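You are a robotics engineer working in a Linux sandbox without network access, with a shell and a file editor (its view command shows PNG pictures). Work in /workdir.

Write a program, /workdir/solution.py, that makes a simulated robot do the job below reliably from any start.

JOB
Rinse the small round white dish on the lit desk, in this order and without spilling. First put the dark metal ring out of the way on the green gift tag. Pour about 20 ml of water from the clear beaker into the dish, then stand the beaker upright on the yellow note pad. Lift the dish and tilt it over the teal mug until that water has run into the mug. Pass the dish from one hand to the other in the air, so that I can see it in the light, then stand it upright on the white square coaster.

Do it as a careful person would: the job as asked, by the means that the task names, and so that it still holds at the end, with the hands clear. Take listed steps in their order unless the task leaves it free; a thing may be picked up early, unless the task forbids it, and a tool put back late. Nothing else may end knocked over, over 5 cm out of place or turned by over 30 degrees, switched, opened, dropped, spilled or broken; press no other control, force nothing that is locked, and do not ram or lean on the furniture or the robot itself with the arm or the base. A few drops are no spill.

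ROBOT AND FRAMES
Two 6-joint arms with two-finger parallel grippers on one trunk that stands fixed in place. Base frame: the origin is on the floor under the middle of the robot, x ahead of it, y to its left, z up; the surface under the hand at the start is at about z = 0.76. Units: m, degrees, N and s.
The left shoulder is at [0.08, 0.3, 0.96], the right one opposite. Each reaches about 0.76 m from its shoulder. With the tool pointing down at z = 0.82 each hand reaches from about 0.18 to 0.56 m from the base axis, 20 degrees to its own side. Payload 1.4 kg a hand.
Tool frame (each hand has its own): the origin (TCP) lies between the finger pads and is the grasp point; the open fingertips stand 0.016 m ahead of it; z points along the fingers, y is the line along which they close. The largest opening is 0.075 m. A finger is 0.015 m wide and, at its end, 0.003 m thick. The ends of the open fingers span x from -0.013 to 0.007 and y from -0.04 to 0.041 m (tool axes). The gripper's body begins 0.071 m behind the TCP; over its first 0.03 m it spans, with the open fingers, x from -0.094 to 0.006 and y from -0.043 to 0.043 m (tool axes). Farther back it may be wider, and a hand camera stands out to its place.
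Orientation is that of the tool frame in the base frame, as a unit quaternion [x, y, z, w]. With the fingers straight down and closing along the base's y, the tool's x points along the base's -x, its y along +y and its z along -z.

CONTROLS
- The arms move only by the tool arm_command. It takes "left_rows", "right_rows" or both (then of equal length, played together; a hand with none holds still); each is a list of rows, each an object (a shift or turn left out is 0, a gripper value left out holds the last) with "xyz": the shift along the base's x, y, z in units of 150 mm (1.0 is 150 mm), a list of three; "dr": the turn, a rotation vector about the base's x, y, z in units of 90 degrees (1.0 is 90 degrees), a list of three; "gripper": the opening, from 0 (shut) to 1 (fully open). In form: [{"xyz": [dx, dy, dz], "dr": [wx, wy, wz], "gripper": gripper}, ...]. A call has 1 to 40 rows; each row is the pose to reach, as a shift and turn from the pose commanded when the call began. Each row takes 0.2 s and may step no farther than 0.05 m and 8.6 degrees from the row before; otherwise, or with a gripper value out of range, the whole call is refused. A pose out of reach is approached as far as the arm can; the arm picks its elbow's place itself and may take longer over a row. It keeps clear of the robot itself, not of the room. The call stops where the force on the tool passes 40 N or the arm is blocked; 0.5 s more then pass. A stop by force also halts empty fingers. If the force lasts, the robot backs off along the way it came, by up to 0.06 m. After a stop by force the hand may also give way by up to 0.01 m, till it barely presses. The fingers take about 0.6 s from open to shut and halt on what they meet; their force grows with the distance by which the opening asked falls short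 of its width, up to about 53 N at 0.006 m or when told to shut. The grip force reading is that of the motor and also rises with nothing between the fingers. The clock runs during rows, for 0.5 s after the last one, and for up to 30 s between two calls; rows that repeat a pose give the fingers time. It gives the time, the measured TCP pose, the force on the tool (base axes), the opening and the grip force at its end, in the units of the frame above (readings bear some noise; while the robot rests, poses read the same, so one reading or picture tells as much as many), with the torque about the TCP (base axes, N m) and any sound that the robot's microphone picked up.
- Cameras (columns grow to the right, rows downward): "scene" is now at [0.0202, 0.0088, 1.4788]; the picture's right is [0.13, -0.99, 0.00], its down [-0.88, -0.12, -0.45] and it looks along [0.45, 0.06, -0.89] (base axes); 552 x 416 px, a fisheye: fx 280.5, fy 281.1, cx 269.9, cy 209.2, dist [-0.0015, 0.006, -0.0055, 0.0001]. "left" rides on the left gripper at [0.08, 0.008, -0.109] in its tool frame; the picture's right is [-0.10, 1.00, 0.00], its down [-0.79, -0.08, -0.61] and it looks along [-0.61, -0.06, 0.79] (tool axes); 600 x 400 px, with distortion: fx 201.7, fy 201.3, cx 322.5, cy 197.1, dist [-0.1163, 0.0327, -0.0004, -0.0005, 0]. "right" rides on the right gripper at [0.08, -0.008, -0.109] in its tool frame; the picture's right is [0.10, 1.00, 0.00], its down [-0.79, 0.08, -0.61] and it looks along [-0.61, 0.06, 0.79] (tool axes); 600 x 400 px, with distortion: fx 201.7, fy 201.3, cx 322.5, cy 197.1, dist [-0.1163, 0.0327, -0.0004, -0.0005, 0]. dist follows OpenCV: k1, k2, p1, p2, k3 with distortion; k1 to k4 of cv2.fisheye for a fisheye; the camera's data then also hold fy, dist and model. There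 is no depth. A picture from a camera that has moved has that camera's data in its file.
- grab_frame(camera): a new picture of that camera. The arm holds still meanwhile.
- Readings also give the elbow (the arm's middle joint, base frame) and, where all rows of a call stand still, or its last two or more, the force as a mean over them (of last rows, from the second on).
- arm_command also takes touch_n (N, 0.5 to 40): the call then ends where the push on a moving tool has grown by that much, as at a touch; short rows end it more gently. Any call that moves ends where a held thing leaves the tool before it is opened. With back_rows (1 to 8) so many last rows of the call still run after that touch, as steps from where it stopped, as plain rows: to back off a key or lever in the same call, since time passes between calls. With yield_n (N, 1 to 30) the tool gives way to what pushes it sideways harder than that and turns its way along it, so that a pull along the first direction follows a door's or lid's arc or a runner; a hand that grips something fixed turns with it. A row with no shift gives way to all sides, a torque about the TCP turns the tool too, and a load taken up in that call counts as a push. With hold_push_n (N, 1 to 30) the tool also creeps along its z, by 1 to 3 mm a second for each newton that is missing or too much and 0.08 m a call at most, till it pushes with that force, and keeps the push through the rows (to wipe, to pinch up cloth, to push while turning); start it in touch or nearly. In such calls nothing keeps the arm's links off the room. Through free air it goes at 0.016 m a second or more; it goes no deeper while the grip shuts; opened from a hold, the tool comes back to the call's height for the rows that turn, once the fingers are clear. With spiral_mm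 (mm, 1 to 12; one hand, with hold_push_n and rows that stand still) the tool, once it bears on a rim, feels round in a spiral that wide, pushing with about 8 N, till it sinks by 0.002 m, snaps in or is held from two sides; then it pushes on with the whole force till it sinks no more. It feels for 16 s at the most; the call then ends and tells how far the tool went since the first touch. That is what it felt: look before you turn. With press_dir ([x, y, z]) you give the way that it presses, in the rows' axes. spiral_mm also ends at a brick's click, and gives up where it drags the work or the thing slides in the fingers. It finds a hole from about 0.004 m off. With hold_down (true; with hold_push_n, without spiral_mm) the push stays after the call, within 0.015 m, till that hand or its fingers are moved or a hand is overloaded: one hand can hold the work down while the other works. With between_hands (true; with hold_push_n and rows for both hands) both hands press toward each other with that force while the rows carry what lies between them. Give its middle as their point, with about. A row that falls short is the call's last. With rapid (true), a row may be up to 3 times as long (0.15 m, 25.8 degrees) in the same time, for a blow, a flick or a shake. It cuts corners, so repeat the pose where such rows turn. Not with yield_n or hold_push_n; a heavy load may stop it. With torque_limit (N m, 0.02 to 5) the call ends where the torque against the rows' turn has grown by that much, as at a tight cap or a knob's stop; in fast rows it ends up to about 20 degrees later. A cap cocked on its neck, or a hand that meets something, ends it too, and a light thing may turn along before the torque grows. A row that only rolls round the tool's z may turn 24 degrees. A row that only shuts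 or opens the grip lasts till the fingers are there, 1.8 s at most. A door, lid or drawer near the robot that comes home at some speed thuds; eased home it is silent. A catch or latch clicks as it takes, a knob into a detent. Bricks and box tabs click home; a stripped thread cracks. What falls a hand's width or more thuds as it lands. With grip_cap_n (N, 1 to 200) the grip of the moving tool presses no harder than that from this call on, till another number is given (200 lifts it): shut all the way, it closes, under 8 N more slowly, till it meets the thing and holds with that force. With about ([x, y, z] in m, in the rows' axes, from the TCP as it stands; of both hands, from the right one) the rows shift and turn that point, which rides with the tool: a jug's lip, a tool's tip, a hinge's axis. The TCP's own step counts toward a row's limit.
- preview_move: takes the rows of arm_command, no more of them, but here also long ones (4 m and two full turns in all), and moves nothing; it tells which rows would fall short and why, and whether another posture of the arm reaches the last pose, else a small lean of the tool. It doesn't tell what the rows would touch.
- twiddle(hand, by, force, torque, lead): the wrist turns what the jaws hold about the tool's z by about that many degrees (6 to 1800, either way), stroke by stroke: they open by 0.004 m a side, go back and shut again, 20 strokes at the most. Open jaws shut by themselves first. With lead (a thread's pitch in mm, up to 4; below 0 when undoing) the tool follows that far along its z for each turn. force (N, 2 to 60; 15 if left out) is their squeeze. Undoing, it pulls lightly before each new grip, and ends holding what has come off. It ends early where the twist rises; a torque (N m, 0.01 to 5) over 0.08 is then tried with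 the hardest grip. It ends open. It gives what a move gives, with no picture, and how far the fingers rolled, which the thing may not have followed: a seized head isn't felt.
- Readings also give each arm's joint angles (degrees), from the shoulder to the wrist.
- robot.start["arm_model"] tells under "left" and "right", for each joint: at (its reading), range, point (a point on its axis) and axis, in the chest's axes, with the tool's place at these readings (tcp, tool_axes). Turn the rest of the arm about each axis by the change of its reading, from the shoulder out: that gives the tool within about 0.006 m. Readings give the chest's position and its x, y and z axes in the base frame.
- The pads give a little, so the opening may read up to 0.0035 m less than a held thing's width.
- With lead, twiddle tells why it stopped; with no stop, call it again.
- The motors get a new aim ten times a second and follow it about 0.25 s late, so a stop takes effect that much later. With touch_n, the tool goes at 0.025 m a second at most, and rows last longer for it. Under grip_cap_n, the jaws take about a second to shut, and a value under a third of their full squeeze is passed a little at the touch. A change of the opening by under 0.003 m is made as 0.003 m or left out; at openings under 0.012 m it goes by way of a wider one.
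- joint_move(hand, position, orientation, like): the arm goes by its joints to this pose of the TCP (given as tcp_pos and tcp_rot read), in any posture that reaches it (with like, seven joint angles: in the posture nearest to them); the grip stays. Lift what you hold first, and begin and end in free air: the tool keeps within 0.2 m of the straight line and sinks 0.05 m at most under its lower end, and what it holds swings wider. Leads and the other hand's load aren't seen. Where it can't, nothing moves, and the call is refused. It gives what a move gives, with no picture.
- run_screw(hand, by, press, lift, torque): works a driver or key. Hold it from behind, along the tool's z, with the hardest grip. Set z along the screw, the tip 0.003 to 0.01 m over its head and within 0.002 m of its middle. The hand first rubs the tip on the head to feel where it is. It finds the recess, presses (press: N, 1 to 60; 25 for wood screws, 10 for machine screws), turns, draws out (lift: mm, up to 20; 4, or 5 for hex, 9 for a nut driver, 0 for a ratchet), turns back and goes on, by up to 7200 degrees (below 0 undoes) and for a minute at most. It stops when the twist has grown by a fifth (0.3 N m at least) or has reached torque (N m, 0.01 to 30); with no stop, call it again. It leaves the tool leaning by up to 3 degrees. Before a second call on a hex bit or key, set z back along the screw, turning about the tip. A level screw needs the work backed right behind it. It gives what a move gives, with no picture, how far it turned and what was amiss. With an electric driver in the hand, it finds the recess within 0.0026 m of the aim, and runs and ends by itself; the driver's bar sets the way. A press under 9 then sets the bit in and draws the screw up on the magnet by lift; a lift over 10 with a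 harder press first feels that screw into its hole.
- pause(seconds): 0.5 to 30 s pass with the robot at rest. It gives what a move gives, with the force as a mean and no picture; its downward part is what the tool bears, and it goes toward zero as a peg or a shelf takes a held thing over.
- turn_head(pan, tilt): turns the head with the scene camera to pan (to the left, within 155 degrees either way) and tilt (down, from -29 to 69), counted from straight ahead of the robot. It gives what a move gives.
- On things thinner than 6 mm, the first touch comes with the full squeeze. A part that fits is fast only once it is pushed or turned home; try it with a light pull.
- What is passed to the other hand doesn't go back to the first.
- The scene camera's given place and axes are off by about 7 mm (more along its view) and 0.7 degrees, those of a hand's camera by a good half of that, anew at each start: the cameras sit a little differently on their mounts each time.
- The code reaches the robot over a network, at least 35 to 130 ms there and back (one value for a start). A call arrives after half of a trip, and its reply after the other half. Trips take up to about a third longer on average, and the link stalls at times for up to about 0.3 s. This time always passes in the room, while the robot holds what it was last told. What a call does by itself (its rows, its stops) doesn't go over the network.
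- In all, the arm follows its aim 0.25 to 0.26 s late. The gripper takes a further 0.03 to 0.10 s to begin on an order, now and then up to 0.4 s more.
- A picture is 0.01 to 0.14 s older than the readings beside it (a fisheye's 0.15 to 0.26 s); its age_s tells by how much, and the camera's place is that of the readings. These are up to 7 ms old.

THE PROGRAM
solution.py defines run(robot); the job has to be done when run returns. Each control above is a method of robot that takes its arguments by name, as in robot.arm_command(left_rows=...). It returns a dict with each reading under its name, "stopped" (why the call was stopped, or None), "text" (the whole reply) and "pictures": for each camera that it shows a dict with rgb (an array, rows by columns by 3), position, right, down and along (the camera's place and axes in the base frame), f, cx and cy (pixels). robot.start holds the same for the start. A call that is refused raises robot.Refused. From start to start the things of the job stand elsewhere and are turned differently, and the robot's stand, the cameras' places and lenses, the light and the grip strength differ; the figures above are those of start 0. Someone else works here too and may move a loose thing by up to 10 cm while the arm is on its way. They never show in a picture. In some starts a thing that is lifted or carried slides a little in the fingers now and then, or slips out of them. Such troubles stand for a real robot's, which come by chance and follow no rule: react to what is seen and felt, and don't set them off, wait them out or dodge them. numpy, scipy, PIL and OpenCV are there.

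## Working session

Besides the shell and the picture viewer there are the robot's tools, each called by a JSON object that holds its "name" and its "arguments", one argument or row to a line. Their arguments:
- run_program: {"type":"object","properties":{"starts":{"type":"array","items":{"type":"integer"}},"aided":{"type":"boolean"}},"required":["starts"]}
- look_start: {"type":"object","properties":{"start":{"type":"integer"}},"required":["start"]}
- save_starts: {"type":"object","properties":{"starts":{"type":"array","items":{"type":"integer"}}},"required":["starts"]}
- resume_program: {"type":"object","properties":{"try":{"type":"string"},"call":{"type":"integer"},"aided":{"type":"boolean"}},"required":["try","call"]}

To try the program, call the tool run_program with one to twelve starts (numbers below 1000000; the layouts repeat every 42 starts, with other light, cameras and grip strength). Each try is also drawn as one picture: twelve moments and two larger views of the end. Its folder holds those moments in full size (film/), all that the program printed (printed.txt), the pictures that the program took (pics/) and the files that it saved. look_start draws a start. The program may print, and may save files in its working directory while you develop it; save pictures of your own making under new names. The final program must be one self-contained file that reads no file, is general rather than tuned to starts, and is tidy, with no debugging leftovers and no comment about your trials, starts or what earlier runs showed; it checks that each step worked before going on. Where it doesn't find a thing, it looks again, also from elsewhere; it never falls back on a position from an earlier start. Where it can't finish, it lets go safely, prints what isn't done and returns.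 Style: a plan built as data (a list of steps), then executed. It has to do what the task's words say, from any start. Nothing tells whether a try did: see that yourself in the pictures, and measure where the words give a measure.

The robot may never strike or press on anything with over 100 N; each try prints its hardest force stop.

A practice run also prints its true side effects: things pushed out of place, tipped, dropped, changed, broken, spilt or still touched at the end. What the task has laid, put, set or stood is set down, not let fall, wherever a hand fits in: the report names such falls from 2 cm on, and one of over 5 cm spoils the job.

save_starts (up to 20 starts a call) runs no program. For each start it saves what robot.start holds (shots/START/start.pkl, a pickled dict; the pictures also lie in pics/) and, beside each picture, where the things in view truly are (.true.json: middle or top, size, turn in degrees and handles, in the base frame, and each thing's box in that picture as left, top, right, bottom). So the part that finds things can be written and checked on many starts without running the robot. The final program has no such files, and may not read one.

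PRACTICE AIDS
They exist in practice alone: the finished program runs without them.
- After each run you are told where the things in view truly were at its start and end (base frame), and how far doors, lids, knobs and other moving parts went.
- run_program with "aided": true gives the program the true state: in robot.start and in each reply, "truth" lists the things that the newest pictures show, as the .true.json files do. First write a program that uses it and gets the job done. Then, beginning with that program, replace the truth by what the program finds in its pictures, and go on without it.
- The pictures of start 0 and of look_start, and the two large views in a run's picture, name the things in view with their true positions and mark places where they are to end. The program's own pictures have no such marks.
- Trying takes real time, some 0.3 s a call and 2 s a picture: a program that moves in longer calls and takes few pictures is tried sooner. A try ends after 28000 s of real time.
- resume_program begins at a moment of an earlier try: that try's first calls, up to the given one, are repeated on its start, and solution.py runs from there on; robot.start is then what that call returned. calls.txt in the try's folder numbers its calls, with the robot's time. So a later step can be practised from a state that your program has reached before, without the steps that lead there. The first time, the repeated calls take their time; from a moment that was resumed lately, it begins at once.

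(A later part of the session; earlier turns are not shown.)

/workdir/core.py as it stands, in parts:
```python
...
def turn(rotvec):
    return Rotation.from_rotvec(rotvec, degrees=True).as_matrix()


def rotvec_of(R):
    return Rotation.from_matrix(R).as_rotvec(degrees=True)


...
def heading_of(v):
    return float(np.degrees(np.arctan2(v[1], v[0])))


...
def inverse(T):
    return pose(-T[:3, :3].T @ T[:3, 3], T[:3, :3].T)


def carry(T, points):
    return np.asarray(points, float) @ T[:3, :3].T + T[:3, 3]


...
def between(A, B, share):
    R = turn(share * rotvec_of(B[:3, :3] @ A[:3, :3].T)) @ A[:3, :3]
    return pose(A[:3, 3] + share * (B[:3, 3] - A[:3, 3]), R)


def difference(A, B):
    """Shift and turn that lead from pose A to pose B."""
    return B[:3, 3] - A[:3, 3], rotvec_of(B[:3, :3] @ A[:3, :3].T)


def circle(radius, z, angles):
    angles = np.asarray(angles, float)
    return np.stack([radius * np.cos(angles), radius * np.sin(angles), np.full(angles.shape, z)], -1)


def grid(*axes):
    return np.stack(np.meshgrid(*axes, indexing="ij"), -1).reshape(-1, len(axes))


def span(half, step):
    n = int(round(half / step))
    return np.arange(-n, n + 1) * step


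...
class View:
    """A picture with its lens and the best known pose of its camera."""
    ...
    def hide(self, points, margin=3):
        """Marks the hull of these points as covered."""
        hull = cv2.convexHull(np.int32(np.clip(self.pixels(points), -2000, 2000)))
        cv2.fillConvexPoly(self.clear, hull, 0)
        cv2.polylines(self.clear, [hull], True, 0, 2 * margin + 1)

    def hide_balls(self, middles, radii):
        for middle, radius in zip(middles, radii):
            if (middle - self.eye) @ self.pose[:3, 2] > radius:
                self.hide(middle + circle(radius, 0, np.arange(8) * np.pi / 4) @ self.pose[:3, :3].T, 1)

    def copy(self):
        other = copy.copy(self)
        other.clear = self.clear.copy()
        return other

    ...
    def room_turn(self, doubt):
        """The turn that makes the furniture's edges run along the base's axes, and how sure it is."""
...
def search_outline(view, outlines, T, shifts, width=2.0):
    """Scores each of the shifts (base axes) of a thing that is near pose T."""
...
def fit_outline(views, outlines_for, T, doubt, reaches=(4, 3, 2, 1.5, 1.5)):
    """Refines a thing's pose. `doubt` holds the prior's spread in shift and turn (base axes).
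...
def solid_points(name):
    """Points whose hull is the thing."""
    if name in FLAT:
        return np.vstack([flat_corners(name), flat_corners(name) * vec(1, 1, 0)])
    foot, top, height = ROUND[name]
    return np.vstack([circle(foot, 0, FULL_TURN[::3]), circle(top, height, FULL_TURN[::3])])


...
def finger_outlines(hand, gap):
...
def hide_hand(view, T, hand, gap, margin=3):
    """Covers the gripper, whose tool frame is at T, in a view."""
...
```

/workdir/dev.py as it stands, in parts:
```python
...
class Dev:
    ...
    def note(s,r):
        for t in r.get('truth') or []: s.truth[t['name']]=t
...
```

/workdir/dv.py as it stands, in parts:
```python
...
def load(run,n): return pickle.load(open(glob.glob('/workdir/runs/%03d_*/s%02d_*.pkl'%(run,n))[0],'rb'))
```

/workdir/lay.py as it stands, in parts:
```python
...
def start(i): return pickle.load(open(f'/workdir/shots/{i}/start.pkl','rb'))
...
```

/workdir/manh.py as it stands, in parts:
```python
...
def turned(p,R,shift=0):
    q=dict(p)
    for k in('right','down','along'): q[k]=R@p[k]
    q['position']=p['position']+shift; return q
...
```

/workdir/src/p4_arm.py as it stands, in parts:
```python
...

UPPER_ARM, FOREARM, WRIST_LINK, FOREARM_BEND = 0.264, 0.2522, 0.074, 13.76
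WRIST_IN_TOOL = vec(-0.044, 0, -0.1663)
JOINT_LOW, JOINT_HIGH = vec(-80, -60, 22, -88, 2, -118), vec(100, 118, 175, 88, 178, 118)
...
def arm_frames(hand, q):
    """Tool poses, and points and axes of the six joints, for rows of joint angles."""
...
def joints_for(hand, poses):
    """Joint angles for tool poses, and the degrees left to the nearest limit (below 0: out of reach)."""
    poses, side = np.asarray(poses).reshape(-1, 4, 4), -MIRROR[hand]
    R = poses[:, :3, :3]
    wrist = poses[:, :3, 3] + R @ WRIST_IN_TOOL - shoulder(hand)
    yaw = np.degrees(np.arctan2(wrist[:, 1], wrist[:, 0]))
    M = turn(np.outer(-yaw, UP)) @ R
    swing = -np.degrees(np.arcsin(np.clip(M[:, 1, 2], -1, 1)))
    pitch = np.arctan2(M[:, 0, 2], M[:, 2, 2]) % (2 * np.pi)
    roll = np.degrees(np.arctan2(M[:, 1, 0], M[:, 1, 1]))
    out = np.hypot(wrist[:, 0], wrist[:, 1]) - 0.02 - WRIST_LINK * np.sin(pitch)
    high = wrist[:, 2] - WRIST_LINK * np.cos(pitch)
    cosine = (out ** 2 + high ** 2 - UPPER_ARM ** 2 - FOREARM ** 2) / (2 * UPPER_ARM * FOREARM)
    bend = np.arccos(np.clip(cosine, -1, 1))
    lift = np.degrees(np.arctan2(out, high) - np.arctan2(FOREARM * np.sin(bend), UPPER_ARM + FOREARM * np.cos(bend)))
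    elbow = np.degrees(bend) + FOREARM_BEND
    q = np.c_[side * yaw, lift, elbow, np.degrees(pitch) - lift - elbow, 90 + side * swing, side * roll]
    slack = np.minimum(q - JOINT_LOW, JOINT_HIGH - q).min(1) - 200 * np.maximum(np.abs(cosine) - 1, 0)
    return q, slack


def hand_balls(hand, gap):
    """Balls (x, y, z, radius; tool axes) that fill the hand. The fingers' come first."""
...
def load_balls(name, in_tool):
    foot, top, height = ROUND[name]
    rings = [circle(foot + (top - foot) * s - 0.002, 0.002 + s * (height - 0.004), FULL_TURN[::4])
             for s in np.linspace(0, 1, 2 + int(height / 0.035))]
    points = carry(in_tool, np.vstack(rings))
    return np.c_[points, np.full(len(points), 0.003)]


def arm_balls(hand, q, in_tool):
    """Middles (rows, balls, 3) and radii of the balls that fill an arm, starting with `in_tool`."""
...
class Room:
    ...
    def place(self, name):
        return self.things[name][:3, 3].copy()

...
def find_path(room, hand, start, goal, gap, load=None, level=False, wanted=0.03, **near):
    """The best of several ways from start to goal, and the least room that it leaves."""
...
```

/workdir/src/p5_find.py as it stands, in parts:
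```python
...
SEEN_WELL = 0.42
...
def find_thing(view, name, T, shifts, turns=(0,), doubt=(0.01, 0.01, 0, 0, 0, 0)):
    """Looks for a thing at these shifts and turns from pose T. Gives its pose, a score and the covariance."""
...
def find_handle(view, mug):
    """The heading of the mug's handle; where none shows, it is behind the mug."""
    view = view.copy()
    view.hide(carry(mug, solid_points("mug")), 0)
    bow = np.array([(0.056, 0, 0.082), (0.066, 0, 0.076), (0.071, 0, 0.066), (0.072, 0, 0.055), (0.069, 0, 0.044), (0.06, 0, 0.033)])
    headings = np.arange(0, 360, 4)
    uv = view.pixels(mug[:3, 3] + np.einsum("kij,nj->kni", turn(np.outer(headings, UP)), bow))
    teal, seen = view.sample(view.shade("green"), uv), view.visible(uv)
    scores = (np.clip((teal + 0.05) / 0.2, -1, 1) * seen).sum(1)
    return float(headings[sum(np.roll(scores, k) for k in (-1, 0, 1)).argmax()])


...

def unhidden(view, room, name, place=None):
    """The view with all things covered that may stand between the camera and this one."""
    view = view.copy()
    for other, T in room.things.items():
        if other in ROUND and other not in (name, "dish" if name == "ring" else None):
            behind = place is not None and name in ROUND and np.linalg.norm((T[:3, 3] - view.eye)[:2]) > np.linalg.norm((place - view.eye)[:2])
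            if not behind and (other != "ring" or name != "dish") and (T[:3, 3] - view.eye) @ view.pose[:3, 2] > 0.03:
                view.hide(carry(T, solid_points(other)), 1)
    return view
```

```bash
cd /workdir && python3 - <<'E'
p='src/p4_arm.py'; s=open(p).read()
s=s.replace('''    """Joint angles for tool poses, and the degrees left to the nearest limit (below 0: out of reach)."""''','''    """Joint angles for tool poses, and the degrees or mm left to the nearest limit (below 0: out of reach)."""''')
s=s.replace('''    slack = np.minimum(q - JOINT_LOW, JOINT_HIGH - q).min(1) - 200 * np.maximum(np.abs(cosine) - 1, 0)
    return q, slack''','''    slack = np.minimum(q - JOINT_LOW, JOINT_HIGH - q).min(1)
    return q, np.minimum(slack, 1000 * (STRETCHED - np.hypot(out, high)))''')
s=s.replace("UPPER_ARM, FOREARM, WRIST_LINK, FOREARM_BEND = 0.264, 0.2522, 0.074, 13.76","UPPER_ARM, FOREARM, WRIST_LINK, FOREARM_BEND, STRETCHED = 0.264, 0.2522, 0.074, 13.76, 0.514")
open(p,'w').write(s)
p='src/p5_find.py'; s=open(p).read()
s=s.replace('''    view.hide(carry(mug, solid_points("mug")), 0)''','''    view.hide(carry(mug, solid_points("mug")), 1)''')
s=s.replace('''    return float(headings[sum(np.roll(scores, k) for k in (-1, 0, 1)).argmax()])''','''    scores = sum(np.roll(scores, k) for k in (-1, 0, 1)) / 3
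    return float(headings[scores.argmax()]) if scores.max() > 0.5 else heading_of(mug[:3, 3] - view.eye)''')
a=s.index('def unhidden')
s=s[:a]+'''def unhidden(view, room, name, place=None):
    """The view with all that is covered which may stand between the camera and this thing."""
    view = view.copy()
    for other, T in room.things.items():
        away = T[:3, 3] - view.eye
        if other == name or other not in ROUND or away @ view.pose[:3, 2] < 0.03 or (name, other) == ("dish", "ring"):
            continue
        if (name, other) == ("ring", "dish"):
            foot, top, height = ROUND["dish"]
            near = np.arctan2(-away[1], -away[0]) + np.linspace(-0.55, 0.55, 5)
            if -away[2] < 1.2 * np.hypot(*away[:2]):
                view.hide(carry(pose(T[:3, 3]), np.vstack([circle(top, height, near), circle(top, 0, near)])), 1)
        elif place is None or name in FLAT or np.hypot(*away[:2]) < np.hypot(*(place - view.eye)[:2]):
            view.hide(carry(T, solid_points(other)), 1)
    return view
'''
open(p,'w').write(s)
E
cat > src/p6_hand.py <<'E'


# ----------------------------------------------------------------------------
# Where the hands truly are: a Kalman filter over the arms' errors and the things' places
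# ----------------------------------------------------------------------------

ARM_ERRORS = (  # usual value and spread
    ((0,) * 6, (0.5, 0.5, 0.5, 1.6, 1.3, 3.2)),  # zero of each joint
    ((0, 0.06, 0.1, 0.3, 0, 0), (0.01, 0.05, 0.1, 0.3, 0.6, 0.6)),  # give of each joint per N m
    ((0,) * 6, (0.6,) * 6),  # gain of each joint
    ((-0.2, -1.2), (0.3, 0.4)),  # lean of the shoulder
    ((0, 0, -0.003), (0.009, 0.008, 0.003)),  # shift of the shoulder
    ((0,) * 6, (0.001,) * 3 + (0.4,) * 3),  # pose of the tool on the wrist
    ((0,) * 6, (0.0014, 0.0014, 0.0011, 0.2, 0.2, 0.22)),  # what holds near one posture only
)
USUAL, SPREAD = (np.concatenate(part) for part in zip(*ARM_ERRORS))
THINGS = ("mug", "dish", "beaker", "ring", "pad", "tag", "coaster")


def error_terms(hand, q, nearness):
    """For rows of joint angles: how each of ARM_ERRORS shifts and turns the tool (rows, 6, errors)."""
    T, points, axes = arm_frames(hand, q)
    R, tcp, ones = T[:, :3, :3], T[:, None, :3, 3], np.ones((len(T), 1, 1))

    def swings(about, through):
        return np.concatenate([np.radians(np.cross(about, tcp - through)), about], -1).transpose(0, 2, 1)

    masses = ((0.75, points[:, 2], 1), (0.6, points[:, 3], 2), (0.5, points[:, 4], 3), (0.76, tcp[:, 0] + R @ vec(-0.034, 0, -0.1), 5))
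    torque = sum((np.cross(at[:, None] - points, -9.81 * mass * UP) * axes).sum(-1) * (np.arange(6) <= last) for mass, at, last in masses)
    J = swings(axes, points)
    on_wrist = np.block([[R, 0 * R], [0 * R, R]])
    return np.concatenate([J, J * torque[:, None], J * np.radians(q - vec(40, 30, 100, 20, 90, 0))[:, None],
                           swings(ones * np.eye(3)[:2], points[:, :1]), ones * np.eye(6)[:, :3], on_wrist,
                           np.reshape(nearness, (-1, 1, 1)) * ones * np.eye(6)], -1)


def displaced(poses, errors):
    poses = poses.copy()
    poses[:, :3, 3] += errors[:, :3]
    poses[:, :3, :3] = turn(errors[:, 3:]) @ poses[:, :3, :3]
    return poses


class Belief:
    def __init__(self):
        n = len(USUAL)
        self.part = {hand: slice(i * n, (i + 1) * n) for i, hand in enumerate(HANDS)}
        self.part.update({name: slice(2 * n + 2 * i, 2 * n + 2 * i + 2) for i, name in enumerate(THINGS)})
        self.mean = np.r_[USUAL, USUAL, np.zeros(2 * len(THINGS))]
        self.covariance = np.diag(np.r_[SPREAD, SPREAD, np.ones(2 * len(THINGS))] ** 2)
        self.last_seen = {hand: np.zeros(6) for hand in HANDS}

    def nearness(self, hand, q):
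        return np.exp(-np.sum(((q - self.last_seen[hand]) / 45) ** 2, axis=-1))

    def terms(self, hand, read):
        """The error of the tool at these read poses, as a linear map of the mean."""
        q = np.clip(joints_for(hand, read)[0], JOINT_LOW, JOINT_HIGH)
        terms = np.zeros((len(q), 6, len(self.mean)))
        terms[:, :, self.part[hand]] = error_terms(hand, q, self.nearness(hand, q))
        return terms

    def as_true(self, hand, read):
        return displaced(read, self.terms(hand, read) @ self.mean)

    def as_read(self, hand, true):
        read = true
        for _ in range(2):
            read = displaced(true, -self.terms(hand, read) @ self.mean)
        return read

    def fade(self, indices, keep, spread):
        self.mean[indices] *= keep
        self.covariance[indices] *= keep
        self.covariance[:, indices] *= keep
        self.covariance[indices, indices] += np.diag((1 - keep ** 2) * spread ** 2)

    def arrive(self, hand, read):
        """Before a look: forgets what held only near the posture of the last one."""
        q, end = joints_for(hand, read)[0][0], self.part[hand].stop
        self.fade(slice(end - 6, end), 0.9 * self.nearness(hand, q), SPREAD[-6:])
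        self.last_seen[hand] = q

    def put(self, name, place, spread):
        self.fade(self.part[name], 0.0, np.full(2, spread))
        self.mean[self.part[name]] = place[:2]

    def learn(self, rows, surprise, noise, gate=np.inf):
        """Takes in a measurement, unless it is more than `gate` spreads off what was expected."""
        doubt = rows @ self.covariance @ rows.T + noise
        if surprise @ np.linalg.solve(doubt, surprise) > gate ** 2:
            return False
        gain = self.covariance @ rows.T @ np.linalg.inv(doubt)
        self.mean += gain @ surprise
        self.covariance -= gain @ doubt @ gain.T
        return True


# ----------------------------------------------------------------------------
# Moving a hand and looking with it
# ----------------------------------------------------------------------------

FRICTION_LAG = vec(0.16, 0.62, 0.4, 0.28, 0.28, 0.28)  # degrees by which each joint trails its command
BRISK, CAREFUL, SLOW = (0.036, 7.0), (0.018, 4.5), (0.007, 2.5)  # m and degrees a row


class Setback(Exception):
    """Something is not as the step expects it."""


def paced(path, pace):
    """Poses along the path, one a row, with a gentle start and stop."""
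    steps = [max(np.linalg.norm(shift) / pace[0], np.linalg.norm(rotation) / pace[1], 1e-6)
             for shift, rotation in map(difference, path[:-1], path[1:])]
    marks = np.r_[0, np.cumsum(steps)]
    count = int(np.ceil(marks[-1])) + 3
    speeds = np.minimum(np.minimum(np.arange(count) + 1, count - np.arange(count)) / 4, 1)
    places = np.interp(np.cumsum(speeds) / speeds.sum() * marks[-1], marks, np.arange(len(path)))
    legs = np.minimum(places.astype(int), len(path) - 2)
    return np.array([between(path[i], path[i + 1], place - i) for i, place in zip(legs, places)])


class Hand:
    def __init__(self, job, name):
        self.job, self.name = job, name
        self.command, self.bias = self.read, np.zeros(6)
        self.way = np.zeros(6)
        self.load = None
        self.given_mount = inverse(self.read) @ View(job.robot.start["pictures"][name]).pose
        self.mount = self.given_mount

    def reading(self, what):
        return self.job.readings[f"{self.name}_{what}"]

    @property
    def read(self):
        return pose(self.reading("tcp_pos"), Rotation.from_quat(self.reading("tcp_rot")).as_matrix())

    @property
    def pose(self):
        return self.job.belief.as_true(self.name, self.read[None])[0]

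    @property
    def gap(self):
        return float(self.reading("finger_gap"))

    @property
    def held(self):
        """The pose of what the hand holds."""
        return self.pose @ self.load[1]

    def joints(self, poses):
        return joints_for(self.name, self.job.belief.as_read(self.name, np.reshape(poses, (-1, 4, 4))))

    def balls(self):
        in_tool = hand_balls(self.name, self.gap)
        if self.load:
            in_tool = np.vstack([in_tool, load_balls(*self.load)])
        middles, radii = arm_balls(self.name, joints_for(self.name, self.pose)[0], in_tool)
        return middles[0], radii

    def send(self, commands, gap=None, **options):
        """Plays commanded poses as rows, cutting steps that are too long."""
        poses, last = [], self.command
        for T in commands:
            shift, rotation = difference(last, T)
            parts = int(max(np.linalg.norm(shift) / 0.048, np.linalg.norm(rotation) / 8.3)) + 1
            poses += [between(last, T, (k + 1) / parts) for k in range(parts)]
            last = T
        grip = {} if gap is None else {"gripper": float(np.clip(gap / WIDEST, 0, 1))}
        for first in range(0, len(poses), 40):
            batch = poses[first:first + 40]
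            rows = [{"xyz": (shift / 0.15).tolist(), "dr": (rotation / 90).tolist(), **grip}
                    for shift, rotation in (difference(self.command, T) for T in batch)]
            stopped = self.job.call("arm_command", **{f"{self.name}_rows": rows}, **options)["stopped"]
            self.command = batch[-1]
            if stopped or np.linalg.norm(difference(self.command, self.read)[0]) > 0.04:
                self.command, self.bias = self.read, np.zeros(6)
                raise Setback(f"the {self.name} arm was stopped: {stopped or 'it fell short'}")

    def drive(self, poses, learn=True, **options):
        """Goes through true poses, leading each joint by as much as its friction holds it back."""
        wanted = np.clip(self.joints(poses)[0], JOINT_LOW + 1, JOINT_HIGH - 1)
        at, commands = joints_for(self.name, self.read)[0][0], []
        for q in wanted:
            moves = np.abs(q - at) > 0.04
            self.way, at = np.where(moves, np.sign(q - at), self.way), np.where(moves, q, at)
            commands.append(q + self.bias + self.way * FRICTION_LAG)
        commands = np.clip(commands + commands[-1:], JOINT_LOW + 0.2, JOINT_HIGH - 0.2)
        self.send(arm_frames(self.name, commands)[0], **options)
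        if learn:
            self.bias = np.clip(self.bias + wanted[-1] - joints_for(self.name, self.read)[0][0], -2.5, 2.5)
        note("drive", self.name, self.job.readings["clock"], "to", poses[-1][:3, 3], "off", *show_off(self.pose, poses[-1]), "bias", self.bias.round(2), "gap", self.gap)  # DEV

    def follow(self, path, pace, **options):
        self.drive(paced([self.pose, *path], pace), **options)

    def line(self, goal, pace=CAREFUL, **options):
        self.follow([goal], pace, **options)

    def settle(self, goal, within=0.0012, tries=3):
        for _ in range(tries):
            shift, rotation = difference(self.pose, goal)
            if np.linalg.norm(shift) < within and np.linalg.norm(rotation) < 0.6:
                return
            self.line(goal, SLOW)

    def go(self, goal, pace=BRISK, gap=None, level=False, **near):
        """Finds a free way to the goal and takes it."""
        width = self.gap if gap is None else max(gap, self.gap)
        path, free = find_path(self.job.room_now(), self.name, self.pose, goal, width, self.load, level, **near)
        note("path", self.name, "free %.3f" % free)  # DEV
        if path is None:
            raise Setback(f"the {self.name} hand has no free way")
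        self.follow(path, pace, gap=gap)

    def grip(self, gap, rows=2, **options):
        self.send([self.command] * rows, gap, **options)
        note("grip", self.name, gap, "->", self.gap, self.reading("finger_force"), self.pose[:3, 3], self.reading("force"))  # DEV

    def snapshot(self):
        """A picture, with the tool's read pose when it was taken."""
        view = self.job.picture(self.name)
        return view, view.pose @ inverse(self.given_mount)

    def calibrate(self, views):
        """Finds how the camera sits on the hand, from the open fingers in its pictures."""
        views = [view.copy() for view in views]
        for view in views:
            view.pose = self.given_mount
        outlines = finger_outlines(self.name, self.gap)
        shifts = grid(*[span(0.0135, 0.0015)] * 3)
        scores = sum(search_outline(view, outlines, np.eye(4), shifts) for view in views)
        fingers, fit, _ = fit_outline(views, lambda eye: outlines, pose(shifts[scores.argmax()]), [0.004] * 3 + [0.3] * 3)
        self.mount = inverse(fingers) @ self.given_mount
        note("mount", self.name, (fingers[:3, 3] * 1000).round(1), rotvec_of(fingers[:3, :3]).round(2), "fit %.2f" % fit)  # DEV
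        return fit

    def aimed(self, view, read):
        view.pose = self.job.belief.as_true(self.name, read[None])[0] @ self.mount
        return view

    def look(self, snapshot=None):
        """Takes a picture and learns from the furniture's edges how the hand is truly turned."""
        belief = self.job.belief
        view, self.seen_from = snapshot or self.snapshot()
        belief.arrive(self.name, self.seen_from)
        tool = self.aimed(view, self.seen_from).pose @ inverse(self.mount)
        hide_hand(view, tool, self.name, self.gap)
        view.hide_balls(*self.job.other(self).balls())
        bare = unhidden(view, self.job.room_now(), None)
        for name, T in self.job.room.things.items():
            if name in FLAT:
                bare.hide(carry(T, 1.2 * solid_points(name)))
        if self.load:
            bare.hide(carry(tool @ self.load[1], solid_points(self.load[0])), 6)
        rows = belief.terms(self.name, self.seen_from)[0, 3:]
        doubt = max(np.sqrt(np.diag(rows @ belief.covariance @ rows.T).max()), 0.6)
        R, covariance = bare.room_turn(1.5 * doubt)
        took = belief.learn(rows, rotvec_of(R), 3 * covariance + 0.08 ** 2 * np.eye(3), gate=5)
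        note("look", self.name, "turn", rotvec_of(R).round(2), "sd", np.sqrt(np.diag(covariance)).round(2), "doubt %.1f" % doubt, took)  # DEV
        self.view = self.aimed(view, self.seen_from)

    def spot(self, name, reach=0.021):
        """Finds a thing near its known place in the last picture, and learns from where it shows."""
        belief, room = self.job.belief, self.job.room_now()
        expected = room.things[name]
        view = unhidden(self.view, room, name, expected[:3, 3])
        if self.load:
            view.hide(carry(view.pose @ inverse(self.mount) @ self.load[1], solid_points(self.load[0])))
        shifts = grid(span(reach, 0.0015), span(reach, 0.0015), span(0.004, 0.004))
        doubt = (0.008, 0.008, 0.008, 0, 0, 3 * (name in FLAT))
        found, score, covariance = find_thing(view, name, expected, shifts, (-4, 0, 4) if name in FLAT else (0,), doubt)
        keep(self.name + "_" + name, view, [(name, expected, (255, 255, 0)), (name, found)], self)  # DEV
        note("spot", self.name, name, "score %.2f" % score, "off", ((found[:3, 3] - expected[:3, 3]) * 1000).round(1), "sd", None if covariance is None else (np.sqrt(np.diag(covariance)[:3]) * 1000).round(1))  # DEV
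        if score < SEEN_WELL:
            return False
        terms = belief.terms(self.name, self.seen_from)[0]
        lever = found[:3, 3] - (view.pose @ inverse(self.mount))[:3, 3]
        rows = -terms[:3] - np.radians(np.cross(terms[3:].T, lever)).T
        rows[:2, belief.part[name]] += np.eye(2)
        sight = found[:3, 3] - view.eye
        noise = 3 * covariance[:3, :3] + 0.012 ** 2 * np.outer(sight, sight) + 0.0004 ** 2 * np.eye(3)
        if not belief.learn(rows, found[:3, 3] - expected[:3, 3], noise, gate=4):
            note("moved", name)  # DEV
            belief.put(name, expected[:3, 3], 0.03)
            belief.learn(rows, found[:3, 3] - expected[:3, 3], noise)
        room.things[name][:3, :3] = found[:3, :3]
        self.aimed(self.view, self.seen_from)
        return True
E
sed -i 's/^    return None, -1.0//' src/p4_arm.py; tail -5 src/p4_arm.py
```

```text
        found = [f for f in map(judged, ways) if f is not None] + ([best] if best else [])
        best = min(found, key=lambda f: f[0], default=None)
        ways = [[shifted(drawn_in(T, rng.uniform(0, 0.2), rng.uniform(0, 0.2)), rng.normal(0, 0.03, 3))
                 for T in ([start, goal] if i % 3 else [start, between(start, goal, 0.5), goal])] for i in range(40)]
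    return (None, -1.0) if best is None else best[2:]
```

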